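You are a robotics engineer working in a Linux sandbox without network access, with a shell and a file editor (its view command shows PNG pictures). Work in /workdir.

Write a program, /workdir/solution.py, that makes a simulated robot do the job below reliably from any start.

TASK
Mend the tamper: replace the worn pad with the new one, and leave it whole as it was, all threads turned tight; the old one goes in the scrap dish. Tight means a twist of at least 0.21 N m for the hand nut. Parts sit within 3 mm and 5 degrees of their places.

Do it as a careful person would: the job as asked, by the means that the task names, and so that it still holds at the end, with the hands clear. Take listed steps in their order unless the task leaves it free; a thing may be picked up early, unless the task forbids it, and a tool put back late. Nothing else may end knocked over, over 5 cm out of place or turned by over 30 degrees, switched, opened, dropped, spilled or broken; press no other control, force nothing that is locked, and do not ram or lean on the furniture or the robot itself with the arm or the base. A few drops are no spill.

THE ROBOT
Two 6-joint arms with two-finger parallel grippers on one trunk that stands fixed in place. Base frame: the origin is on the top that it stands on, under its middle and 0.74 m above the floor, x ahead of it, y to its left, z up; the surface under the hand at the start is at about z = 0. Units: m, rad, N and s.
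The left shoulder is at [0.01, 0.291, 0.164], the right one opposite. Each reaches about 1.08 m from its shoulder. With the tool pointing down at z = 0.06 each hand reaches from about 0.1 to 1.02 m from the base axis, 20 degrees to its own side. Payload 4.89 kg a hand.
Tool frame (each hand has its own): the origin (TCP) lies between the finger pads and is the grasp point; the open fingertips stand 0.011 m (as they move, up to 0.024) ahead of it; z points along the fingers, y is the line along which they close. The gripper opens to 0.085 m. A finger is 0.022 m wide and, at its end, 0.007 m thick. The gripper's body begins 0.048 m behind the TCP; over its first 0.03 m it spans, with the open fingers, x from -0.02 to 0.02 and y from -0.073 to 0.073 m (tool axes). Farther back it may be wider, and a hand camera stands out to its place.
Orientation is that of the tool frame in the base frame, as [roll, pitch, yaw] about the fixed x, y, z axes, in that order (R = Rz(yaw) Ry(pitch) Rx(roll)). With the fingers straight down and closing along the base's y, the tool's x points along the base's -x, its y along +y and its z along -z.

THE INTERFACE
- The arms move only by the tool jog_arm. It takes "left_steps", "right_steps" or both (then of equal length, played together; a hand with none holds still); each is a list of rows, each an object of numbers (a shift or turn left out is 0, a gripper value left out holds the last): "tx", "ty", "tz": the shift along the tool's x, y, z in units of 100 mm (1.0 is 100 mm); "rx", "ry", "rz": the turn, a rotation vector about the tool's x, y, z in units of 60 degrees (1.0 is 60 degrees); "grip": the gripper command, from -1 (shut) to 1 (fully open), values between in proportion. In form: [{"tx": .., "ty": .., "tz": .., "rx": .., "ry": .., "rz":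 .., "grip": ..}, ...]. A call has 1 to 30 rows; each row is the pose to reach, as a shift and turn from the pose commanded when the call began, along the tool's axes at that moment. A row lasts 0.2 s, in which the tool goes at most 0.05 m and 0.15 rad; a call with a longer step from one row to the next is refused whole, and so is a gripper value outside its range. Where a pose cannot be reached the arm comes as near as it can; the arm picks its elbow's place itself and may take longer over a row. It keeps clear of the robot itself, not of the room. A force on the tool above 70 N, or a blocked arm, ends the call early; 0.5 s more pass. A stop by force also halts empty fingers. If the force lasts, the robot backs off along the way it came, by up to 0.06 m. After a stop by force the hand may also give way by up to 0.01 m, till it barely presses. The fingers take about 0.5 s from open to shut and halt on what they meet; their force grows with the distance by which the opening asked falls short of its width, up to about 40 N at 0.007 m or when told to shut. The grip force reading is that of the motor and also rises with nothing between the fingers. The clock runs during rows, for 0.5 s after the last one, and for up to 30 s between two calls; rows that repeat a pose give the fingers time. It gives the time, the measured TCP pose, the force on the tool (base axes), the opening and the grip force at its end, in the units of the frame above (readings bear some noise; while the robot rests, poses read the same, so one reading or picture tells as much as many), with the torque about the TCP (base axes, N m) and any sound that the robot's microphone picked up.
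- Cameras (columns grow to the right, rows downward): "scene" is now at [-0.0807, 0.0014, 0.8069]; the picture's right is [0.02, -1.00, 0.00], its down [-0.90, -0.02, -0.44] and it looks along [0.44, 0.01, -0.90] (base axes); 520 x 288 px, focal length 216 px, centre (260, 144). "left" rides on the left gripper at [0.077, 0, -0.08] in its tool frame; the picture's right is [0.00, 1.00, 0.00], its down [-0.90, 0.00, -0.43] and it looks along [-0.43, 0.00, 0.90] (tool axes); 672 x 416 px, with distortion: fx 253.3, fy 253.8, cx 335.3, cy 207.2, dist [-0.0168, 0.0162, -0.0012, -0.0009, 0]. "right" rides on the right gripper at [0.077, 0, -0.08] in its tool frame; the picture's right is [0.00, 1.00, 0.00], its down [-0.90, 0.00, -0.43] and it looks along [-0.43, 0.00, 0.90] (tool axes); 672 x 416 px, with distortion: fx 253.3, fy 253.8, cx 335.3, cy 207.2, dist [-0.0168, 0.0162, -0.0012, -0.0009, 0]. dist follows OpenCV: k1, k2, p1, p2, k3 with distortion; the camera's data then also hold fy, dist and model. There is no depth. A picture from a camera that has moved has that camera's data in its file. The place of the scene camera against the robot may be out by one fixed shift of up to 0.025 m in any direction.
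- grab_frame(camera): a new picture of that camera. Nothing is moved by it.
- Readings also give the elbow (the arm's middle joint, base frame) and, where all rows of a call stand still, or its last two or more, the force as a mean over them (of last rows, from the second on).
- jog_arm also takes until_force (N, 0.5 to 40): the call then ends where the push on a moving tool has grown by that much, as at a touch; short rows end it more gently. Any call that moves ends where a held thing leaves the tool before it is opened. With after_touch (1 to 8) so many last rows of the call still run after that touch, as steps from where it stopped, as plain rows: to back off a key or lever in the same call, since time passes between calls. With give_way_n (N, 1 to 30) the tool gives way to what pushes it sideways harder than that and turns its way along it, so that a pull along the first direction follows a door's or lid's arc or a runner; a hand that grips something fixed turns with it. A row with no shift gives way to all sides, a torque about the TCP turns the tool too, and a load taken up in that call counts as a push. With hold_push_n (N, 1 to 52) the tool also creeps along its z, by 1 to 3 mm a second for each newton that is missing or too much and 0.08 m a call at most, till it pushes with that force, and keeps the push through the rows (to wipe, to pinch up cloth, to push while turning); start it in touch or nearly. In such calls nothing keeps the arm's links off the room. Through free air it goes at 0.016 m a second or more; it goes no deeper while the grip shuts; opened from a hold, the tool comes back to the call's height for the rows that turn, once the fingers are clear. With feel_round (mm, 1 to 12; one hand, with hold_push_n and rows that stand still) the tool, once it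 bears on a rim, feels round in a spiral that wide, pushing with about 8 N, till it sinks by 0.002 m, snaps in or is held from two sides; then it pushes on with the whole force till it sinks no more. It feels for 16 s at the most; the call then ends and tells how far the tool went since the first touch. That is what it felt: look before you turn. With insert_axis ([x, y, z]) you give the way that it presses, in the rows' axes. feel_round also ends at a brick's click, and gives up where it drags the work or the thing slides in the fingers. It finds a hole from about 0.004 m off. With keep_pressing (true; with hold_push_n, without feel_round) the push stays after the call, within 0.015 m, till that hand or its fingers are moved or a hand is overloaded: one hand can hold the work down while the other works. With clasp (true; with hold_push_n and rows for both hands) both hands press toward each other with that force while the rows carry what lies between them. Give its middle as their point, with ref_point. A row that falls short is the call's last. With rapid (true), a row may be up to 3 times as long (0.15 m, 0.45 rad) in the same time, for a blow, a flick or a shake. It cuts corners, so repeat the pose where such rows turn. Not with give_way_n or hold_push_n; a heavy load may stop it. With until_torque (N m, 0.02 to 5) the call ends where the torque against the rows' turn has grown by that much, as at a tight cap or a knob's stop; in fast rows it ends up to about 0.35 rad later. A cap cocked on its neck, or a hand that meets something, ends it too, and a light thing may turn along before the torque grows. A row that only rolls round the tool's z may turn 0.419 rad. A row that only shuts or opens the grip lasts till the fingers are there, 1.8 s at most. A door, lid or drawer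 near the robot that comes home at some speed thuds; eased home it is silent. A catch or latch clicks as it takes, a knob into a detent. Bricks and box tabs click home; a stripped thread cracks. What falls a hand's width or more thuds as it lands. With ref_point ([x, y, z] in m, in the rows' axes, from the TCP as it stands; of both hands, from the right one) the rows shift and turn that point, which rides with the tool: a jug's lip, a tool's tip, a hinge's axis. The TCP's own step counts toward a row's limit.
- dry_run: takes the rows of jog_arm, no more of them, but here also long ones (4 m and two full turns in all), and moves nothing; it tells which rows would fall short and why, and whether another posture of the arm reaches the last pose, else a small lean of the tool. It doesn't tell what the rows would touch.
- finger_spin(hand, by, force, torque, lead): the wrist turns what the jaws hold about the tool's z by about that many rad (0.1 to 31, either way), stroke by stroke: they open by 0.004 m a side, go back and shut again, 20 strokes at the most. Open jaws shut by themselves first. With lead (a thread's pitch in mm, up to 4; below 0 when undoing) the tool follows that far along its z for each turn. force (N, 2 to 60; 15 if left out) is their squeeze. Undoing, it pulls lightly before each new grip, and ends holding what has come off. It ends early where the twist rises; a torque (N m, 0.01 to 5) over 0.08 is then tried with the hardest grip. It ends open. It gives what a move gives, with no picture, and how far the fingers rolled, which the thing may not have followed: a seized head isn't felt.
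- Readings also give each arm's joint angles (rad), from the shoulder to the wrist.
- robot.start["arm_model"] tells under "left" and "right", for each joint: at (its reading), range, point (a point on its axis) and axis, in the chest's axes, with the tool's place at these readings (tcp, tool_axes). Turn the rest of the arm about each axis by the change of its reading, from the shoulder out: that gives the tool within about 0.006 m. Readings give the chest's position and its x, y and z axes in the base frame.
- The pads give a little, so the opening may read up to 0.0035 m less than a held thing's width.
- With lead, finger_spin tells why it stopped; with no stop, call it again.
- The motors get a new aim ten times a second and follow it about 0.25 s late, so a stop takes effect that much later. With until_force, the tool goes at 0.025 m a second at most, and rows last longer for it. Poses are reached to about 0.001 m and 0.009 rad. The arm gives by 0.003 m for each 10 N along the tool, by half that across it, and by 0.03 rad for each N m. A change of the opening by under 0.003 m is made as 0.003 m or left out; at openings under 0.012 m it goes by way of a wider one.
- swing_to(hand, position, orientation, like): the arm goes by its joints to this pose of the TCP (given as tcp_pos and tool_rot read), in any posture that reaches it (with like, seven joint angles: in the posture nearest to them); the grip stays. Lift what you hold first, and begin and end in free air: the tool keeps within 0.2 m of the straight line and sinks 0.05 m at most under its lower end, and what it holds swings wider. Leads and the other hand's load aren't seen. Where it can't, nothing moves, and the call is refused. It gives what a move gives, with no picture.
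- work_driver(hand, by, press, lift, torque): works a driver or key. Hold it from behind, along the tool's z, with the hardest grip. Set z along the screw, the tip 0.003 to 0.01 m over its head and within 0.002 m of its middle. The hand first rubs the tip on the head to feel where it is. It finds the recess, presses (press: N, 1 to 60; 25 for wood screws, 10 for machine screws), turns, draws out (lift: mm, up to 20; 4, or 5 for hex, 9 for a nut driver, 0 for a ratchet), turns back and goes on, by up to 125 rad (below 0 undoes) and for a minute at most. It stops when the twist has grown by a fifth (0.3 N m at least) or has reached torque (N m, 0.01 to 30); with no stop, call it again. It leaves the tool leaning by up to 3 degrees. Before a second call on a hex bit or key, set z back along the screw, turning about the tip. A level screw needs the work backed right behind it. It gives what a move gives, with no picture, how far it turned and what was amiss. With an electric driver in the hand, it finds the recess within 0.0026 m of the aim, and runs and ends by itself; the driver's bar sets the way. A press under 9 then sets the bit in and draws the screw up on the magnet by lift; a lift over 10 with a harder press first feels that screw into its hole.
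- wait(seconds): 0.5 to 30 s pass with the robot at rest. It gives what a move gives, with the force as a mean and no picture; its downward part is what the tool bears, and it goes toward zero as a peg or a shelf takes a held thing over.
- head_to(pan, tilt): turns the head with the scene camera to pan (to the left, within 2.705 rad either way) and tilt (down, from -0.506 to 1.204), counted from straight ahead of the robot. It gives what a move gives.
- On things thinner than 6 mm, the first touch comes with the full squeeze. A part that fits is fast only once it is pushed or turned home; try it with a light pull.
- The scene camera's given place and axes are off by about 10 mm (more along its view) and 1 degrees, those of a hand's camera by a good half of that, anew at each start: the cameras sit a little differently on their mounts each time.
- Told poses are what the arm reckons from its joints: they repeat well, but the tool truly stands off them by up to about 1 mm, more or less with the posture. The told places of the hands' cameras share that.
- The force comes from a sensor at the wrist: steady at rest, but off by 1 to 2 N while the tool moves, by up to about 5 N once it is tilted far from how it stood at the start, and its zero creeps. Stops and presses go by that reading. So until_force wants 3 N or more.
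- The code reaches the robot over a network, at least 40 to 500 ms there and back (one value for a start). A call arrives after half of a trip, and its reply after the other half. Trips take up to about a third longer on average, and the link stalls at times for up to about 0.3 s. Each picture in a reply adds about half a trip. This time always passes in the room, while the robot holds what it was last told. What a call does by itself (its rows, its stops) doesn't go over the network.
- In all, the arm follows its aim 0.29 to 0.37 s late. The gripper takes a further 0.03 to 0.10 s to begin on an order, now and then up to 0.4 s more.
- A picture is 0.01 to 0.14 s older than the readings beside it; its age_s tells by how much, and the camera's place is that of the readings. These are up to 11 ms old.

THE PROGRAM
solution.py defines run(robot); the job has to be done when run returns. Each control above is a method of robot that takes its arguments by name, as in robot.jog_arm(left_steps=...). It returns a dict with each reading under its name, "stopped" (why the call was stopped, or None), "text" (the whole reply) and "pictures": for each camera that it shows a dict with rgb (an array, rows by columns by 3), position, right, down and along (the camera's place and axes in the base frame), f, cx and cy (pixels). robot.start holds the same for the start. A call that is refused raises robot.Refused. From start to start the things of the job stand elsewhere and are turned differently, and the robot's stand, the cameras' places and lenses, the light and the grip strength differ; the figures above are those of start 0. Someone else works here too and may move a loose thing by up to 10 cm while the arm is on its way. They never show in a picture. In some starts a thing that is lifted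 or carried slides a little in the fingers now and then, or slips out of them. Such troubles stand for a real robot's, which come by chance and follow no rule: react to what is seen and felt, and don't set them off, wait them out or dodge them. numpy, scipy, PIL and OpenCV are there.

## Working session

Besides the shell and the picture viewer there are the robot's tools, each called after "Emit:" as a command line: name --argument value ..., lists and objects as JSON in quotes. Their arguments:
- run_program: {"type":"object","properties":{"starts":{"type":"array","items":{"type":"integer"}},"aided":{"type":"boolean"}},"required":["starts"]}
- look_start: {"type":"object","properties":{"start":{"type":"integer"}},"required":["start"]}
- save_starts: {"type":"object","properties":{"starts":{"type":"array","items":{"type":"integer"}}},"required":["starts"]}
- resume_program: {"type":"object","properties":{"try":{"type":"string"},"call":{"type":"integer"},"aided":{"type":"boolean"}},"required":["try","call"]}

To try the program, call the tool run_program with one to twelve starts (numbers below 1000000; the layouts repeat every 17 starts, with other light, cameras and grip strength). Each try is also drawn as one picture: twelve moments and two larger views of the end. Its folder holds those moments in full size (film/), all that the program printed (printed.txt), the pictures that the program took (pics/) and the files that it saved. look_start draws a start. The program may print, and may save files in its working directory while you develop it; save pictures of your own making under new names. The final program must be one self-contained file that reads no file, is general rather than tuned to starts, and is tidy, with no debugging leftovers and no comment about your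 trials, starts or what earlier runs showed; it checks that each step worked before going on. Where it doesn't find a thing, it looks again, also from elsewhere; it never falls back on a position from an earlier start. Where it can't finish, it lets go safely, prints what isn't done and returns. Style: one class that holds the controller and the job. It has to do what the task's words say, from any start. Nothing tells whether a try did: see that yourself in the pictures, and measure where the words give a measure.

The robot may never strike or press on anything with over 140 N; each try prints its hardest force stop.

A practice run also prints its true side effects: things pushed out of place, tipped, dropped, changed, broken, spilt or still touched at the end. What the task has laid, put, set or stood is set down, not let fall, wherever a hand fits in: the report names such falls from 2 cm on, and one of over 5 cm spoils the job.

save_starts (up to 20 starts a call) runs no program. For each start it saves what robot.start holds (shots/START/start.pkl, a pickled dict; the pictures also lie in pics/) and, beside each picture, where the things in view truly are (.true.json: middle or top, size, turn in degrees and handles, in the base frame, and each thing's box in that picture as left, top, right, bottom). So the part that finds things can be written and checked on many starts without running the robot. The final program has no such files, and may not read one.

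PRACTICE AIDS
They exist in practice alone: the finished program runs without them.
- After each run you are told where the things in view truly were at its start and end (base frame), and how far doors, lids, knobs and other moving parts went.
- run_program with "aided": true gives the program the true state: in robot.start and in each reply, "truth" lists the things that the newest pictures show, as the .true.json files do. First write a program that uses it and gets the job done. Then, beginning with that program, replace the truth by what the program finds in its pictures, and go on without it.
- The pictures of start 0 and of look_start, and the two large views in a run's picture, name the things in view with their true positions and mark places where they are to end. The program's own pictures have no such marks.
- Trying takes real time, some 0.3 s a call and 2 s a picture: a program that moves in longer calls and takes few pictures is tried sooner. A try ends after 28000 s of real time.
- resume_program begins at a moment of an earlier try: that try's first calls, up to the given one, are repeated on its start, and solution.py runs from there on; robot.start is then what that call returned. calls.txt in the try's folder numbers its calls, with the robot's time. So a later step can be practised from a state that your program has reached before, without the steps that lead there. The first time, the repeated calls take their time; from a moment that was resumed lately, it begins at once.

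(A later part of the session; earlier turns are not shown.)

```bash
cd /workdir && sed -n '72,108p' runs/011_start18/raw.txt | cut -c1-420
```

```text
72 None grab_frame right 1 {} {'camera': 'right'}        
73 None dry_run right 13 {'rx': -0.007, 'ry': -0.007, 'rz': 1.5}         
74 97.7 jog_arm right 14 {'rx': -0.007, 'ry': -0.007, 'rz': 1.5}  [0.2437, 0.0946, 0.1903] [3.141, 0.004, 1.972] [0.1, -0.6, -0.2] [0.08, 0.02, -0.02] 0.0852 0.0  
75 None grab_frame right 1 {} {'camera': 'right'}        
76 None dry_run right 21 {'tx': 0.747, 'ty': -0.02, 'tz': 0.62, 'rz': 1.117}         right hand would fall short: row 16, 17, 18, 19, 20, 21 (row 16: joint 6 at its end (1 is at the shoulder); short by 0.001 m and 2.269 rad; another posture of the arm reaches the last pose)
77 None dry_run right 17 {'tx': 0.747, 'ty': -0.02, 'tz': 0.62, 'rz': 1.117}         right hand would fall short: row 12, 13, 14, 15, 16, 17 (row 12: joint 6 at its end (1 is at the shoulder); short by 0.001 m and 2.269 rad; another posture of the arm reaches the last pose)
78 None dry_run right 17 {'tx': 0.747, 'ty': -0.02, 'tz': 0.62, 'rz': 1.483}         right hand would fall short: row 13, 14, 15, 16, 17 (row 13: joint 6 at its end (1 is at the shoulder); short by 0.001 m and 2.269 rad; another posture of the arm reaches the last pose)
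79 None dry_run right 19 {'tx': 0.747, 'ty': -0.02, 'tz': 0.62, 'rz': 1.842}         right hand would fall short: row 16, 17, 18, 19 (row 16: joint 6 at its end (1 is at the shoulder); short by 0.001 m and 2.269 rad; another posture of the arm reaches the last pose)
80 105.2 jog_arm right 20 {'tx': -3.716, 'ty': 1.204, 'tz': -6.1, 'rx': -0.558, 'ry': -0.843, 'rz': -1.017}  [0.4995, -0.2008, 0.8001] [3.137, 1.002, 3.141] [-1.4, 0.8, 1.8] [-0.08, 0.13, -0.05] 0.0852 0.1  
81 None dry_run left 23 {'tx': 7.205, 'ty': -0.385, 'tz': 1.179, 'rx': -1.076, 'ry': 0.49, 'rz': -1.961}         left hand would fall short: row 14, 15, 16, 17, 18, 19 (row 14: joint 6 at its end (1 is at the shoulder); short by 0.008 m and 1.03 rad; another posture of the arm reaches the last pose)
82 106.5 jog_arm left 2 {'tx': -0.003, 'ty': 0.01, 'tz': -0.014, 'rx': -0.007, 'rz': -0.004}  [0.5006, 0.199, 0.7998] [3.14, 1.005, 3.14] [0.0, 2.4, 0.5] [-0.18, 0.04, -0.33] 0.0852 0.1  
83 None dry_run right 16 {'tx': 7.204, 'ty': 3.629, 'tz': 1.23, 'rx': 1.427, 'ry': 0.02, 'rz': 2.602}         right hand would fall short: row 16 (row 16: the arm would meet the other arm; short by 0.0 m and 2.513 rad; another posture of the arm reaches the last pose)
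84 None dry_run right 16 {'tx': 7.204, 'ty': 3.629, 'tz': 1.23, 'rx': -1.298, 'ry': 0.234, 'rz': -2.369}         
85 111.6 jog_arm right 20 {'tx': 6.26, 'ty': 3.635, 'tz': 0.629, 'rx': 0.663, 'ry': 0.792, 'rz': 1.201}  [0.2165, 0.1626, 0.2384] [-3.141, 0.005, 1.752] [0.3, -0.6, 0.1] [0.11, 0.05, 0.01] 0.0852 0.1  
86 112.9 jog_arm right 1 {'grip': 0.129}  [0.2166, 0.1625, 0.2385] [-3.141, 0.004, 1.752] [0.0, -0.7, 0.1] [0.1, 0.01, 0.0] 0.0484 0.0  
87 None grab_frame right 1 {} {'camera': 'right'}        
88 114.6 jog_arm right 3 {'tx': 0.007, 'ty': -0.039, 'tz': 0.77, 'rz': -0.008}  [0.2126, 0.1621, 0.1615] [3.14, 0.003, 1.761] [-0.3, -0.7, 0.5] [0.09, -0.03, -0.01] 0.0484 0.2  
89 None grab_frame right 1 {} {'camera': 'right'}        
90 116.2 jog_arm right 2 {'tx': 0.01, 'ty': 0.002}  [0.2128, 0.163, 0.1617] [3.14, 0.003, 1.761] [-0.3, -0.6, 0.5] [0.09, -0.03, -0.02] 0.0484 0.1  
91 118.5 jog_arm right 5 {'tx': 0.001, 'ty': -0.001, 'tz': 0.337} {'until_force': 8} [0.2118, 0.1633, 0.1278] [3.14, 0.003, 1.761] [-0.1, -0.3, 0.4] [0.05, -0.02, 0.01] 0.0484 0.2  
92 119.7 jog_arm right 1 {'grip': -1.0}  [0.2129, 0.1632, 0.1284] [3.138, 0.004, 1.759] [3.3, 1.4, 0.6] [0.05, -0.03, 0.01] 0.0292 42.0  
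93 122.9 jog_arm right 12 {'rz': -3.992, 'tz': -0.008}  [0.2146, 0.1608, 0.1292] [3.136, -0.009, -0.337] [5.0, -6.8, 1.4] [0.13, -0.21, -0.02] 0.0292 41.3  
94 124.1 jog_arm right 2 {'tz': -0.02}  [0.2145, 0.1608, 0.1292] [3.138, -0.01, -0.337] [8.0, -7.1, -1.1] [0.17, -0.21, 0.0] 0.0292 41.7  
95 125.2 jog_arm right 2 {'tz': 0.02}  [0.2145, 0.1608, 0.1292] [3.138, -0.01, -0.337] [7.6, -8.1, 1.5] [0.18, -0.2, -0.01] 0.0292 42.2  
96 126.9 jog_arm right 5 {'tx': 0.003, 'ty': 0.001, 'tz': -0.328} {'until_force': 25} [0.2114, 0.1603, 0.1287] [3.127, -0.004, -0.332] [-2.5, 4.6, -4.6] [-0.01, -0.05, -0.04] 0.0292 41.0 stopped in row 3 (right hand): the force on the tool changed by as much as was asked; the commanded pose now lies on the row's line, as far along as the tool got 
97 129.5 jog_arm right 6 {'tx': 0.002, 'ty': 0.006, 'tz': -0.413} {'until_force': 30} [0.2132, 0.1567, 0.1604] [3.133, -0.007, -0.333] [2.5, -6.5, -25.8] [0.4, -0.28, -0.06] 0.0296 41.9  
98 None dry_run right 8 {'tx': 1.453, 'ty': -0.886, 'tz': 1.355, 'rx': 0.006, 'ry': -0.01, 'rz': 0.5}         
99 131.5 jog_arm right 6 {'tx': 1.458, 'ty': -0.881, 'tz': 0.755, 'rx': 0.006, 'ry': -0.01, 'rz': 0.5}  [0.3438, 0.1882, 0.1328] [3.089, 0.031, -0.754] [-4.0, 12.8, -6.8] [0.38, -0.16, -0.04] 0.0292 41.6 stopped in row 6 (right hand): the force on the tool passed its limit at 86 N (the readings are from after the stop); the commanded pose is now the measured one 
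100 134.0 jog_arm right 5 {'tx': -0.012, 'ty': 0.02, 'tz': -0.371} {'until_force': 30} [0.346, 0.1846, 0.1723] [3.079, 0.026, -0.763] [-0.5, -0.7, 0.6] [0.12, -0.09, -0.02] 0.0 31.2 stopped in row 5 (right hand): the held thing left the tool; the commanded pose is now the measured one 
101 135.2 jog_arm right 1 {'grip': -0.647}  [0.3459, 0.1845, 0.1722] [3.079, 0.026, -0.763] [-0.5, -0.6, 0.4] [0.1, -0.09, -0.02] 0.0148 0.0  
102 136.6 jog_arm right 2 {'tx': -0.003, 'ty': 0.006, 'tz': -0.1} {'until_force': 30} [0.346, 0.1843, 0.1821] [3.079, 0.026, -0.763] [-1.0, -0.6, -0.1] [0.1, -0.14, -0.02] 0.0148 0.1  
103 None dry_run right 3 {'tx': -0.012, 'ty': -0.006, 'tz': 0.1, 'rx': 0.057, 'ry': 0.029, 'rz': -0.116}         
104 138.1 jog_arm right 3 {'tx': -0.029, 'ty': 0.035, 'tz': -0.578, 'rx': 0.057, 'ry': 0.029, 'rz': -0.116}  [0.3454, 0.1852, 0.2402] [3.14, -0.002, -0.639] [-0.3, -0.2, 0.1] [0.03, -0.03, -0.03] 0.0148 0.0  
105 139.3 jog_arm right 1 {'grip': 0.129}  [0.3453, 0.1852, 0.2401] [3.14, -0.002, -0.639] [-0.7, -0.8, 0.3] [0.12, -0.1, -0.03] 0.048 0.1  
106 None grab_frame right 1 {} {'camera': 'right'}        
107 145.4 jog_arm right 23 {'tx': 3.536, 'ty': 2.173, 'tz': -5.6, 'rx': 1.173, 'ry': -0.387, 'rz': 2.138}  [0.4998, -0.1991, 0.8005] [3.14, 1.0, 3.138] [-1.7, 0.8, 2.0] [-0.07, 0.14, -0.06] 0.048 0.1  
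108 None dry_run left 12 {'tx': 3.972, 'tz': 1.582, 'ry': 1.392}         
```

```bash
cd /workdir && for k in 22 26; do grep -B9 -m1 '!!' runs/011_start$k/log.txt | cut -c1-170; done; grep -h "holds_fast" runs/011_start*/log.txt | wc -l
```

```text
 272.5   roll(-4.94, -0.0009828, 0.41) -> False right <0.3080 -0.0677 0.1309 h-1.7 t0.3> F [4.1, -5.9, -0.8] T -0.02 g 0.0299
 275.0   holds_fast() -> True right <0.3076 -0.0676 0.1309 h-1.6 t0.3> F [4.1, -3.5, -0.6] T -0.02 g 0.0299
 276.6   set_gap(0.04) -> None right <0.3076 -0.0677 0.1309 h-1.5 t0.3> F [0.1, -0.2, -0.7] T 0.01 g 0.0405
 280.3   roll(4.937, -0) -> False right <0.3066 -0.0664 0.1313 h75.1 t0.2> F [-0.3, -0.6, -0.7] T -0.01 g 0.0405
 281.5   set_gap(0) -> None right <0.3067 -0.0664 0.1314 h75.2 t0.2> F [-0.1, -0.6, -0.2] T 0.01 g 0.0292
 285.1   roll(-4.94, -0.0009828, 0.41) -> False right <0.3075 -0.0678 0.1323 h-1.7 t0.3> F [3.2, -5.3, -1.0] T -0.03 g 0.0292
 287.6   holds_fast() -> False right <0.3075 -0.0678 0.1323 h-1.6 t0.2> F [3.1, -3.0, -1.1] T -0.03 g 0.0292
 287.6   lift(hand nut)
 289.1    rise(0.0297, 0.01, until_force=25) -> True right <0.3048 -0.0685 0.1323 h-1.7 t0.4> F [-2.2, -8.1, -5.5] T 0.04 g 0.0287
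 289.1    !! lift(hand nut) RuntimeError('the hand nut sticks')
 183.5   roll(-1.9, -0.000378, 0.41) -> False right <0.1272 0.0191 0.1290 h-17.8 t0.3> F [-1.1, -4.0, -0.2] T -0.01 g 0.0292
 186.0   holds_fast() -> True right <0.1271 0.0191 0.1290 h-17.7 t0.3> F [-2.1, -4.4, 0.4] T 0.05 g 0.0292
 187.7   set_gap(0.04) -> None right <0.1271 0.0190 0.1290 h-17.6 t0.4> F [0.0, -0.3, -0.3] T 0.02 g 0.04
 189.7   roll(1.907, -0) -> False right <0.1274 0.0196 0.1296 h-127.5 t0.3> F [-0.1, -0.7, -0.1] T 0.0 g 0.04
 191.0   set_gap(0) -> None right <0.1278 0.0194 0.1298 h-127.4 t0.3> F [2.5, -1.6, 0.7] T 0.04 g 0.0296
 193.0   roll(-1.9, -0.000378, 0.41) -> False right <0.1269 0.0192 0.1301 h-18.3 t0.1> F [-2.3, -4.4, 0.9] T -0.03 g 0.0296
 195.5   holds_fast() -> False right <0.1269 0.0191 0.1301 h-18.3 t0.1> F [-1.9, -4.3, 0.9] T -0.02 g 0.0296
 195.5   lift(hand nut)
 197.2    rise(0.0319, 0.01, until_force=25) -> True right <0.1264 0.0187 0.1301 h-18.5 t0.4> F [-4.3, -0.5, -12.0] T 0.0 g 0.0292
 197.2    !! lift(hand nut) RuntimeError('the hand nut sticks')
147
```

```bash
cd /workdir && for k in 17 20 23 24 27 29 30 32; do echo "== $k"; grep -h "LOOK.*\*" runs/011_start$k/log.txt | sed -E 's/ +/ /g; s/LOOK [0-9]+ call //' | grep -oE '^ ?[0-9.]+ [0-9]+|\*[^;]*' | paste - - | sed -E 's/^ ?[0-9.]+ //; s/\t\*/ /; s/ y0.0//' | tr '\n' '|' | cut -c1-1300; echo; done
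```

```text
== 17
137 hand nut d(-1.1 -1.0 1.8) t0|206 hand nut d(-0.6 2.5 0.8) t0|223 top bar d(-0.1 1.9 0.5) y-0.3 t0|240 spacer d(-0.2 1.7 0.4) t0|257 spacer d(0.2 1.4 -0.2) t0|275 guide bar d(0.3 2.1 -0.2) y0.2 t0|296 worn pad d(0.0 -0.1 -0.3) t0|298 worn pad d(0.7 0.4 0.2) t0|316 new pad d(-0.4 2.3 0.4) t0|318 new pad d(0.4 2.1 0.6) t0|337 guide bar d(0.3 1.4 -0.3) y-0.4 t0|339 guide bar d(0.5 1.7 -0.4) y-0.4 t0|361 spacer d(0.7 1.3 -0.0) t0|363 spacer d(0.6 1.5 0.2) t0|383 spacer d(1.1 2.1 0.1) t0|385 spacer d(0.8 2.2 -0.1) t0|405 top bar d(0.2 1.0 -0.1) y-0.1 t0|407 top bar d(0.2 1.8 0.8) y0.4 t0|429 hand nut d(-2.3 1.2 -0.2) t0|431 hand nut d(-2.5 1.4 0.2) t0|517 hand nut d(-2.2 2.1 0.3) t0|519 hand nut d(-2.0 1.3 -0.0) t0|

== 20
136 hand nut d(1.7 0.8 -0.3) t0|205 hand nut d(0.5 -0.6 0.0) t0|224 top bar d(0.7 0.8 -3.6) y-0.0 t0|241 spacer d(0.6 0.6 -0.6) t0|260 spacer d(0.7 0.6 -0.4) t0|278 guide bar d(0.5 1.5 -3.4) y-0.0 t0|298 worn pad d(-0.7 0.5 -0.6) t0|300 worn pad d(-1.0 0.0 -0.0) t0|319 new pad d(0.3 -0.0 -0.5) t1|321 new pad d(-0.1 -0.3 -0.4) t1|325 new pad d(1.7 -9.0 -4.7) t28|328 new pad d(2.9 -9.0 -11.8) t37|335 new pad d(3.1 -8.8 -12.3) t36|338 new pad d(6.5 -1.6 -26.6) t48|345 new pad d(4.0 -2.0 -23.6) t53|352 new pad d(1.2 -4.0 -21.9) t58|355 new pad d(0.8 -7.8 -25.3) t58|358 new pad d(-2.6 -11.7 -10.2) t44|365 new pad d(-9.0 -8.4 -10.9) t44|372 new pad d(-8.2 -9.0 -10.4) t42|

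== 23
173 hand nut d(-0.2 -1.1 -0.4) t0|242 hand nut d(-2.6 0.3 0.4) t0|259 top bar d(-1.4 -0.6 0.4) y0.6 t0|276 spacer d(-1.3 -0.0 -0.2) t0|279 spacer d(-0.9 1.8 -3.9) t15|296 spacer d(-1.5 0.6 0.4) t0|314 guide bar d(-2.0 0.1 -0.4) y0.5 t0|337 worn pad d(1.5 -1.3 -0.3) t1|339 worn pad d(1.2 -1.2 -0.3) t0|359 new pad d(0.5 0.0 0.7) t0|361 new pad d(1.0 -0.1 0.5) t0|365 new pad d(-4.1 -0.7 5.3) t21|382 new pad d(2.2 -0.4 -0.4) t0|384 new pad d(1.8 -1.0 -0.1) t0|388 new pad d(9.7 -6.9 -8.3) t34|395 new pad d(9.4 -6.5 -8.6) t34|398 new pad d(9.0 -5.8 -13.0) t38|

== 24
126 hand nut d(-0.5 -0.4 -0.2) t0|194 hand nut d(0.1 -1.0 -0.9) t0|213 top bar d(-0.1 -0.0 0.8) y0.5 t0|230 spacer d(-0.3 -0.5 0.2) t0|247 spacer d(-1.0 -0.4 0.0) t0|266 guide bar d(0.3 0.1 0.4) y0.3 t0|287 worn pad d(-0.2 -0.2 0.3) t0|289 worn pad d(0.0 -0.2 0.6) t0|309 new pad d(-0.8 0.3 -0.4) t0|311 new pad d(-0.7 0.1 -0.3) t0|315 new pad d(6.8 7.8 -4.7) t32|318 new pad d(5.7 8.0 -6.6) t31|321 new pad d(6.2 -0.9 -25.3) t47|

== 27
131 hand nut d(-0.3 1.5 0.7) t0|199 hand nut d(-0.0 0.7 -0.8) t0|216 top bar d(-0.1 2.5 -0.4) y0.3 t0|233 spacer d(0.9 0.7 -0.4) t0|251 spacer d(-0.5 4.1 -15.5) t16|254 spacer d(-0.5 4.4 2.6) t3|272 guide bar d(-0.8 0.7 -0.7) y0.4 t0|294 worn pad d(-0.0 0.7 -4.1) t0|296 worn pad d(0.1 1.4 -4.3) t0|314 new pad d(-0.4 1.0 -0.2) t0|316 new pad d(0.0 1.1 -0.2) t0|320 new pad d(10.6 -2.2 -10.5) t40|

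== 29
142 hand nut d(-1.2 1.0 -0.6) t0|210 hand nut d(-0.4 1.4 0.4) t0|230 top bar d(-0.5 1.5 -1.0) y-0.3 t0|249 spacer d(-0.2 -0.7 0.0) t0|268 spacer d(-0.9 -0.4 0.2) t1|286 guide bar d(-0.8 -1.1 0.7) y0.5 t0|308 worn pad d(-0.8 -1.0 0.2) t0|310 worn pad d(-0.3 -0.2 -0.3) t0|327 new pad d(-1.2 -0.1 -0.0) t0|329 new pad d(-0.4 0.1 1.0) t0|333 new pad d(2.9 4.0 -4.5) t23|336 new pad d(-3.5 3.1 10.4) t15|357 new pad d(0.2 -0.8 -0.3) t0|359 new pad d(0.4 -0.4 -0.2) t0|363 new pad d(6.6 7.0 -9.0) t33|

== 30
156 hand nut d(1.1 -0.4 -0.1) t0|226 hand nut d(1.2 -0.8 -0.1) t0|243 top bar d(1.0 -1.4 0.2) y0.5 t0|

== 32
133 hand nut d(0.2 -0.4 0.2) t1|202 hand nut d(-1.2 0.2 0.7) t0|219 top bar d(-1.1 0.1 0.3) y0.6 t0|236 spacer d(-0.3 0.5 0.0) t0|253 spacer d(-1.0 -0.2 0.8) t0|271 guide bar d(-0.8 0.1 0.5) y0.6 t0|292 worn pad d(0.0 -0.5 0.7) t0|294 worn pad d(-0.7 -0.6 0.4) t0|311 new pad d(-0.8 0.4 0.4) t0|313 new pad d(-0.9 0.0 0.4) t0|317 new pad d(10.0 -1.5 -5.7) t32|320 new pad d(4.5 5.8 -28.2) t47|325 new pad d(4.4 5.4 -27.7) t50|
```

```bash
cd /workdir && grep -B14 -A22 -m1 '!!' runs/011_start17/log.txt | cut -c1-170 | grep -v "in_reach\|approach"; grep -B8 -A3 -m1 '!!' runs/011_start30/log.txt | cut -c1-170; grep -h "thud\|left the tool" runs/011_start*/raw.txt | cut -c1-500
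```

```text
 927.6  pick(hand nut, tamper)
 927.6   reach_for(hand nut, <function Mender.pick.<l)
 931.2    .. -> [<0.4040 0.2160 0.0260 h30.2 t0.0>] right <0.4033 0.2175 0.2396 h30.2 t0.1> F [-0.2, 0.1, 0.0] T -0.02 g 0.0481
 932.5    set_gap(0.048) -> None right <0.4032 0.2172 0.2396 h30.2 t0.1> F [-0.2, 0.2, 0.1] T -0.01 g 0.0481
 932.5    LOOK 68 call 474 leaflet d(-3.7 2.1 0.5) y0.5 t0
 932.5    refine(hand nut, [view]) -> 0.926 <0.4038 0.2138 0.0000 h163.1 t0.0>
 935.1    move(<0.4038 0.2138 0.0860 h30.2 t0.0>) -> False right <0.4044 0.2143 0.0857 h30.2 t0.1> F [-0.2, 0.4, -0.2] T 0.0 g 0.0481
 935.1    LOOK 69 call 476 leaflet d(-3.7 2.1 0.5) y0.5 t0
 935.1    refine(hand nut, [view view], 0.002) -> 0.9316 <0.4040 0.2139 0.0000 h163.1 t0.0>
 937.2    settle(<0.4040 0.2139 0.0860 h30.2 t0.0>) -> None right <0.4044 0.2143 0.0856 h30.2 t0.1> F [-0.1, 0.4, -0.1] T -0.01 g 0.0481
 940.9    rise(-0.0596, 0.01, until_force=8) -> False right <0.4042 0.2145 0.0262 h30.2 t0.1> F [-0.5, 0.4, 0.4] T 0.01 g 0.0481
 942.5   set_gap(0) -> None right <0.4042 0.2145 0.0263 h30.2 t0.1> F [-0.5, 0.3, 0.5] T 0.0 g 0.0
 942.5   !! pick(hand nut, tamper) RuntimeError('the fingers did not close on the hand nut')
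 942.5  recover()
 943.9   set_gap(0.015) -> None right <0.4042 0.2146 0.0263 h30.2 t0.1> F [-0.6, 0.2, 0.6] T 0.01 g 0.0148
 950.9   rise(0.1437, 0.01, until_force=30) -> False right <0.4042 0.2149 0.1697 h30.2 t0.1> F [0.3, 0.1, -0.3] T -0.01 g 0.0148
 950.9  pick(hand nut, tamper)
 950.9   reach_for(hand nut, <function Mender.pick.<l)
 952.9    .. -> [<0.4040 0.2139 0.0260 h30.2 t0.0>] right <0.4041 0.2138 0.2396 h30.2 t0.1> F [-0.6, 0.3, -0.5] T -0.03 g 0.0148
 954.4    set_gap(0.048) -> None right <0.4041 0.2138 0.2394 h30.2 t0.1> F [-0.6, 0.3, -0.6] T -0.02 g 0.0481
 954.4    LOOK 70 call 485 hand nut d(-63.0 37.1 0.5) y0.0 t0; leaflet d(-3.7 2.1 0.5) y0.5 t0
 954.4    refine(hand nut, [view]) -> 0 <0.4040 0.2139 0.0000 h163.1 t0.0>
 954.4    find(hand nut, [view])
 954.4     recognise(hand nut, view) -> True <0.3426 0.2498 0.0000 h0.0 t0.0>
 954.4    find(hand nut, [view]) -> None <0.3426 0.2498 0.0000 h0.0 t0.0>
 957.3    .. -> [<0.3426 0.2498 0.0260 h30.2 t0.0>] right <0.3422 0.2495 0.2407 h30.2 t0.1> F [0.1, 0.0, 0.2] T 0.0 g 0.0481
 958.6    set_gap(0.048) -> None right <0.3423 0.2495 0.2407 h30.2 t0.1> F [0.2, -0.2, 0.2] T 0.0 g 0.0481
 958.6    LOOK 71 call 489 leaflet d(-3.7 2.1 0.5) y0.5 t0
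 958.6    refine(hand nut, [view]) -> 0.926 <0.3423 0.2493 0.0000 h0.0 t0.0>
 961.3    move(<0.3423 0.2493 0.0860 h30.2 t0.0>) -> False right <0.3427 0.2491 0.0854 h30.2 t0.1> F [0.3, -0.3, 0.5] T 0.0 g 0.0481
 961.3    LOOK 72 call 491 leaflet d(-3.7 2.1 0.5) y0.5 t0
 431.1    rise(-0.0716, 0.01, until_force=8) -> False right <0.1889 0.1947 0.0917 h-87.5 t0.2> F [0.0, 0.2, 0.6] T -0.01 g 0.0405
 432.4   set_gap(0) -> None right <0.1890 0.1947 0.0917 h-87.5 t0.2> F [-0.1, -0.2, 1.0] T -0.01 g 0.0219
 432.4   lift(spacer)
 436.3    rise(0.072, 0.01, until_force=25) -> False right <0.1887 0.1946 0.1636 h-87.5 t0.2> F [-0.1, -0.6, 0.1] T -0.01 g 0.0219
 436.3  lay_down(None)
 436.3   carry_to(None)
 436.3    approach(<generator object Mender)
 436.3     in_reach([9]) -> True 
 438.9     !! approach(<generator object Mender) RuntimeError('the spacer slipped out of the fingers')
 438.9  recover()
 440.1   set_gap(0.015) -> None right <0.3782 0.0741 0.0888 h-116.9 t0.1> F [0.1, -0.4, 0.2] T 0.01 g 0.0149
 444.5   rise(0.0812, 0.01, until_force=30) -> False right <0.3778 0.0739 0.1702 h-116.9 t0.1> F [0.1, -0.4, 0.4] T -0.01 g 0.0149
100 134.0 jog_arm right 5 {'tx': -0.012, 'ty': 0.02, 'tz': -0.371} {'until_force': 30} [0.346, 0.1846, 0.1723] [3.079, 0.026, -0.763] [-0.5, -0.7, 0.6] [0.12, -0.09, -0.02] 0.0 31.2 stopped in row 5 (right hand): the held thing left the tool; the commanded pose is now the measured one 
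259 438.9 jog_arm right 7 {'tx': 1.303, 'ty': -1.865, 'tz': 0.76, 'rz': 0.5}  [0.3782, 0.074, 0.0889] [-3.14, -0.002, -2.04] [0.3, -0.2, 0.3] [0.05, 0.04, 0.02] 0.0 31.8 stopped in row 7 (right hand): the held thing left the tool; the commanded pose is now the measured one time_s: 438.9 | left_tcp_pos: [0.5005, 0.2002, 0.7996] | left_tool_rot: [-3.14, 1.005, 3.14] | left_wrist_force: [-1.7, -1.3, -2.0] | left_ft_torque: [0.11, -0.42, 0.11] | left_finger_gap: 0.0853 | left_finger_force: 0.0 | lef
```

```bash
cd /workdir && grep -v "in_reach\|approach" runs/011_start25/log.txt | awk '/calibrate\(/{c++} c==2' | cut -c1-150 | grep -v LOOK | head -24; for k in 17 18 20 22 23 24 26 27 29 30 32; do grep -h "calibrate=True" runs/011_start$k/log.txt | awk '{for(i=1;i<=NF;i++) if($i=="->") printf "%.2f ",$(i+1)}'; echo; done
```

```text
  78.3  calibrate(view)
  82.1   .. -> [] right <0.2633 0.0904 0.3009 h-163.1 t0.3> F [0.1, -0.2, 0.4] T 0.0 g 0.0853
  82.1   refine(tamper, [view view], 0.025, calibrate=True) -> 0.879 <0.2656 0.0464 0.0000 h-165.6 t0.0>
  86.7   .. -> [] right <0.2623 0.0904 0.2999 h106.9 t0.4> F [-0.3, -0.2, 0.1] T 0.02 g 0.0853
  86.7   refine(tamper, [3], 0.01667, calibrate=True) -> 0.5761 <0.2647 0.0540 0.0000 h-165.2 t0.0>
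  86.7   .. -> None right <0.2623 0.0904 0.2999 h106.9 t0.4> F [-0.3, -0.2, 0.1] T 0.02 g 0.0853
  86.7   .. -> None right <0.2623 0.0904 0.2999 h106.9 t0.4> F [-0.3, -0.2, 0.1] T 0.02 g 0.0853
  90.1   .. -> [] right <0.2053 0.0380 0.1898 h104.8 t0.5> F [-0.1, 0.2, 0.4] T -0.01 g 0.0853
  90.1   refine(tamper, [4], 0.0125, calibrate=True) -> 0.3625 <0.2648 0.0624 0.0000 h-165.1 t0.0>
  94.9   .. -> [] right <0.2067 0.0393 0.1897 h-165.1 t0.3> F [-0.8, -0.2, 0.1] T -0.02 g 0.0853
  94.9   refine(tamper, [5], 0.01, calibrate=True) -> 0.5558 <0.2616 0.0659 0.0000 h-164.3 t0.0>
  99.7   .. -> [] right <0.2065 0.0382 0.1900 h-75.0 t0.4> F [-0.4, 0.5, -0.4] T 0.02 g 0.0853
  99.7   refine(tamper, [6], 0.008333, calibrate=True) -> 0.3797 <0.2550 0.0696 0.0000 h-164.5 t0.0>
 104.6   .. -> [] right <0.2062 0.0379 0.1906 h15.3 t0.2> F [-0.2, 0.1, 0.0] T 0.02 g 0.0853
 107.0   .. -> [] right <0.3140 0.0852 0.1882 h15.2 t0.2> F [-0.7, -0.1, -0.4] T -0.01 g 0.0853
 111.5   .. -> [] right <0.3130 0.0849 0.1902 h-74.3 t0.3> F [-0.5, -0.1, 0.1] T -0.01 g 0.0853
 116.0   .. -> [] right <0.3128 0.0861 0.1904 h-164.6 t0.4> F [-0.5, 0.0, -0.2] T -0.03 g 0.0853
 120.5   .. -> [] right <0.3131 0.0852 0.1903 h105.5 t0.1> F [-0.3, -0.1, -0.1] T -0.02 g 0.0853
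 120.5   refine(tamper, [11], calibrate=True) -> 0.2704 <0.2501 0.0690 0.0000 h-163.1 t0.0>
0.87 0.87 0.79 0.77 0.78 0.81 0.97 0.91 0.85 0.87 0.88 0.87 
0.93 0.94 0.95 0.93 0.89 0.89 0.83 0.86 0.86 0.87 0.88 0.84 
0.79 0.54 0.77 0.75 0.76 0.80 0.76 0.76 0.70 0.69 0.72 0.76 
0.83 0.81 0.83 0.83 0.82 0.82 0.67 0.70 0.72 0.73 0.74 0.76 
0.74 0.73 0.77 0.80 0.82 0.79 0.78 0.84 0.83 0.81 0.82 0.82 
0.87 0.87 0.85 0.84 0.83 0.82 0.95 0.88 0.88 0.90 0.86 0.85 
0.95 0.70 0.90 0.87 0.87 0.89 0.88 0.85 0.82 0.85 0.86 0.85 
0.79 0.80 0.77 0.75 0.76 0.79 0.74 0.76 0.77 0.79 0.79 0.78 
0.78 0.80 0.81 0.83 0.82 0.80 0.95 0.89 0.87 0.89 0.88 0.84 
0.73 0.76 0.76 0.73 0.74 0.76 0.90 0.85 0.84 0.84 0.83 0.83 
0.88 0.89 0.88 0.87 0.85 0.86 0.93 0.94 0.95 0.92 0.89 0.87 
```

```bash
cd /workdir && awk '/press_home/{p=1} p{print} /set_gap/{p=0}' runs/011_start17/log.txt | cut -c1-150 | head -30; grep -n "feel_round" runs/011_start17/raw.txt | cut -c1-600; awk '/screw_on/{c++} c==2' runs/011_start17/log.txt | grep "until_torque" | cut -c1-160
```

```text
 595.2   press_home(0.0685)
 602.0    rise(-0.056, 0.002, until_force=5) -> False right <0.2538 -0.0025 0.1344 h-89.6 t23.2> F [0.4, -0.1, 0.9] T -0.02 g 0.0139
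 608.9    rise(-0.056, 0.002, until_force=5) -> False right <0.2532 -0.0025 0.0787 h-89.6 t23.2> F [0.5, 0.0, 0.1] T 0.01 g 0.0139
 611.5    rise(-0.0122, 0.002, until_force=5) -> True right <0.2534 -0.0027 0.0684 h-89.6 t23.2> F [0.6, -0.4, 1.3] T -0.01 g 0.0139
 613.1   set_gap(0.032) -> None right <0.2534 -0.0027 0.0684 h-89.6 t23.2> F [0.5, -0.1, 1.0] T -0.01 g 0.0316
 644.8   press_home(0.0771)
 651.7    rise(-0.056, 0.002, until_force=5) -> False right <0.2675 0.0267 0.1055 h-119.7 t0.2> F [0.0, -0.1, -0.3] T -0.02 g 0.0299
 656.4    rise(-0.0304, 0.002, until_force=5) -> True right <0.2674 0.0267 0.0775 h-119.7 t0.2> F [-0.4, 0.0, 0.2] T -0.02 g 0.0299
 657.8   set_gap(0.048) -> None right <0.2674 0.0268 0.0774 h-119.6 t0.3> F [-0.4, 0.1, 0.2] T -0.02 g 0.0481
 690.4   press_home(0.092)
 695.6    rise(-0.056, 0.002, until_force=5) -> True right <0.2011 -0.0905 0.1259 h-119.7 t0.1> F [0.0, 0.0, -1.1] T -0.01 g 0.0215
 708.6   set_gap(0.04) -> None right <0.2000 -0.0896 0.0917 h-119.7 t0.5> F [0.0, -0.1, 0.8] T -0.02 g 0.0403
 738.6   press_home(0.0915)
 745.4    rise(-0.056, 0.002, until_force=5) -> False right <0.3351 0.1444 0.1075 h-119.4 t0.3> F [-0.1, -0.1, -0.8] T 0.02 g 0.022
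 748.5    rise(-0.018, 0.002, until_force=5) -> True right <0.3350 0.1441 0.0913 h-119.4 t0.3> F [-0.1, 0.3, 1.0] T 0.01 g 0.022
 750.0   set_gap(0.04) -> None right <0.3350 0.1441 0.0913 h-119.4 t0.3> F [-0.5, 0.1, 0.7] T 0.0 g 0.04
 780.2   press_home(0.1145)
 785.7    rise(-0.0489, 0.002, until_force=5) -> True right <0.2676 0.0261 0.1218 h-119.6 t0.4> F [-1.0, 0.1, -2.8] T -0.12 g 0.0299
 793.8   set_gap(0.048) -> None right <0.2668 0.0265 0.1142 h-121.2 t1.0> F [0.0, -0.3, 0.3] T -0.02 g 0.0484
 827.4   press_home(0.1371)
 830.8    rise(-0.0272, 0.002, until_force=5) -> True right <0.2012 -0.0909 0.1429 h27.9 t0.1> F [-0.6, 0.7, 1.1] T 0.0 g 0.0293
 833.6   screw_on(hand nut, 0.1281, 5.7)
 837.6    roll(5.7, 0.001134, 0.41, until_torque=0.22) -> False right <0.2005 -0.0902 0.1343 h61.6 t0.2> F [-0.5, 0.5, 0.2] T -0.01 g 0.0293
 839.1    set_gap(0.04) -> None right <0.2005 -0.0902 0.1343 h61.1 t0.2> F [-0.6, 0.3, 0.4] T 0.0 g 0.04
 992.9   press_home(0.1369)
 997.0    rise(-0.0274, 0.002, until_force=5) -> True right <0.3343 0.1445 0.1355 h35.1 t0.2> F [0.3, 0.3, 0.1] T -0.01 g 0.0293
 997.0   screw_on(hand nut, 0.1279, 2.66)
 999.6    roll(2.66, 0.0005292, 0.41, until_torque=0.22) -> False right <0.3348 0.1452 0.1350 h-117.6 t0.3> F [0.5, 2.8, -0.3] T 0.01 g 0.0293
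1001.0    set_gap(0.04) -> None right <0.3336 0.1442 0.1351 h-117.1 t0.3> F [-0.3, 0.1, 0.3] T 0.0 g 0.04
368:368 707.2 jog_arm right 3 {} {'hold_push_n': 10, 'feel_round': 4, 'insert_axis': [-1.0842021724855044e-19, -0.0015926529164868282, 0.9999987317275396]} [0.2, -0.0896, 0.0917] [-3.136, 0.007, -2.089] [-0.4, -0.4, 2.2] [0.01, 0.03, -0.03] 0.0215 40.6 stopped in row 3 (right hand): it sank and bears again, or is held from two sides; the commanded pose is now the measured one time_s: 707.2 | left_tcp_pos: [0.4997, 0.1998, 0.8001] | left_tool_rot: [-3.14, 1.007, -3.14] | left_wrist_force: [-1.6, 3.1, 0.7] | left_mean force: [-1.57, 3.12, 0.93] | left_ft_torque: [-0.22, -0.04, -0.38] | left_fing
412:412 792.4 jog_arm right 3 {} {'hold_push_n': 10, 'feel_round': 4, 'insert_axis': [0.004999979166692708, -0.003592600953326277, 0.9999810465337444]} [0.2667, 0.0264, 0.1141] [-3.133, 0.016, -2.107] [0.0, 0.0, -3.0] [0.1, -0.04, 0.22] 0.0299 40.4 stopped in row 3 (right hand): it sank and bears again, or is held from two sides; the commanded pose is now the measured one time_s: 792.4 | left_tcp_pos: [0.4997, 0.1997, 0.8001] | left_tool_rot: [-3.14, 1.007, -3.14] | left_wrist_force: [-1.6, 3.5, 0.8] | left_mean force: [-1.76, 3.13, 0.95] | left_ft_torque: [-0.24, -0.04, -0.41] | left_finger_g
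434:434 833.6 jog_arm right 3 {} {'hold_push_n': 10, 'feel_round': 4, 'insert_axis': [0.0019999986666669337, -0.000592652369792739, 0.9999978243818844]} [0.2003, -0.0901, 0.136] [-3.138, 0.004, 0.487] [-0.7, 0.4, 1.2] [0.04, -0.11, -0.01] 0.0293 40.0 stopped in row 3 (right hand): it sank and bears again, or is held from two sides; the commanded pose is now the measured one time_s: 833.6 | left_tcp_pos: [0.4997, 0.1998, 0.8001] | left_tool_rot: [-3.14, 1.007, -3.14] | left_wrist_force: [-1.6, 3.2, 1.2] | left_mean force: [-1.75, 3.16, 0.96] | left_ft_torque: [-0.22, 0.0, -0.4] | left_finger_ga
 999.6    roll(2.66, 0.0005292, 0.41, until_torque=0.22) -> False right <0.3348 0.1452 0.1350 h-117.6 t0.3> F [0.5, 2.8, -0.3] T 0.01 g 0.0293
1007.6    roll(2.66, 0.0005292, 0.41, until_torque=0.22) -> False right <0.3349 0.1450 0.1342 h-117.5 t0.2> F [1.0, 3.3, 0.0] T 0.0 g 0.0293
1015.7    roll(2.66, 0.0005292, 0.41, until_torque=0.22) -> False right <0.3348 0.1450 0.1356 h-117.4 t0.1> F [1.0, 3.1, 2.3] T 0.01 g 0.0296
1024.4    roll(2.66, 0.0005292, 0.41, until_torque=0.22) -> False right <0.3350 0.1452 0.1336 h-117.0 t0.0> F [1.7, 3.7, 0.2] T 0.02 g 0.0296
1032.5    roll(2.66, 0.0005292, 0.41, until_torque=0.22) -> False right <0.3348 0.1450 0.1329 h-117.5 t0.1> F [1.3, 3.2, 0.7] T 0.03 g 0.0296
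1041.0    roll(2.66, 0.0005292, 0.41, until_torque=0.22) -> False right <0.3349 0.1450 0.1330 h-117.1 t0.1> F [3.1, 3.0, 2.0] T 0.02 g 0.0299
1049.5    roll(2.66, 0.0005292, 0.41, until_torque=0.22) -> False right <0.3350 0.1454 0.1321 h-117.4 t0.1> F [3.8, 3.4, 0.2] T 0.02 g 0.0299
1058.0    roll(2.66, 0.0005292, 0.41, until_torque=0.22) -> False right <0.3348 0.1449 0.1313 h-116.9 t0.1> F [0.6, 4.1, 0.0] T 0.03 g 0.0296
1066.1    roll(2.66, 0.0005292, 0.41, until_torque=0.22) -> False right <0.3349 0.1451 0.1326 h-117.6 t0.0> F [0.9, 2.7, 1.7] T 0.03 g 0.0296
1074.3    roll(2.66, 0.0005292, 0.41, until_torque=0.22) -> False right <0.3345 0.1448 0.1305 h-117.5 t0.0> F [1.0, 3.8, 0.8] T 0.01 g 0.0293
1082.3    roll(2.66, 0.0005292, 0.41, until_torque=0.22) -> False right <0.3349 0.1450 0.1303 h-117.5 t0.1> F [1.1, 4.3, -0.1] T 0.01 g 0.0293
1090.8    roll(2.66, 0.0005292, 0.41, until_torque=0.22) -> False right <0.3347 0.1448 0.1294 h-117.0 t0.2> F [1.0, 4.1, 0.4] T 0.04 g 0.0293
1099.3    roll(2.66, 0.0005292, 0.41, until_torque=0.22) -> False right <0.3348 0.1448 0.1289 h-117.4 t0.1> F [1.0, 3.7, 0.3] T -0.01 g 0.0293
1110.0    roll(2.66, 0.0005292, 0.15, until_torque=0.22) -> False right <0.3349 0.1450 0.1285 h-117.2 t0.1> F [2.8, 3.8, -0.1] T 0.02 g 0.0296
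1118.0    roll(2.66, 0.0005292, 0.15, until_torque=0.22) -> True right <0.3340 0.1446 0.1283 h-0.3 t0.1> F [-1.6, -0.2, -0.2] T -0.16 g 0.0293
1127.4    roll(1.1, 0.0002188, 0.04, until_torque=0.4) -> True right <0.3337 0.1444 0.1282 h14.8 t0.1> F [-0.5, -0.3, 0.3] T -0.23 g 0.0287
1133.5    roll(1.1, 0.0002188, 0.04, until_torque=0.4) -> True right <0.3339 0.1439 0.1281 h29.8 t0.1> F [-0.4, 0.0, 0.3] T -0.3 g 0.0296
```

```bash
cd /workdir; wc -l src/*.py dev/*.py
```

```text
   305 src/a_head.py
    58 src/b0_init.py
   157 src/b_vision.py
   152 src/c_plan.py
   100 src/d_move.py
   346 src/e_job.py
    72 dev/base.py
     7 dev/build.py
    12 dev/cal_cache.py
    48 dev/dims.py
    27 dev/layouts.py
   196 dev/mock.py
    16 dev/mont.py
    32 dev/t1.py
    22 dev/t10.py
    21 dev/t2.py
    12 dev/t3.py
    22 dev/t4.py
    35 dev/t5.py
    20 dev/t6.py
    24 dev/t7.py
    14 dev/t8.py
    14 dev/t9.py
    56 dev/tail.py
    41 dev/trace.py
    57 dev/vis0.py
    33 dev/vt.py
  1899 total
```

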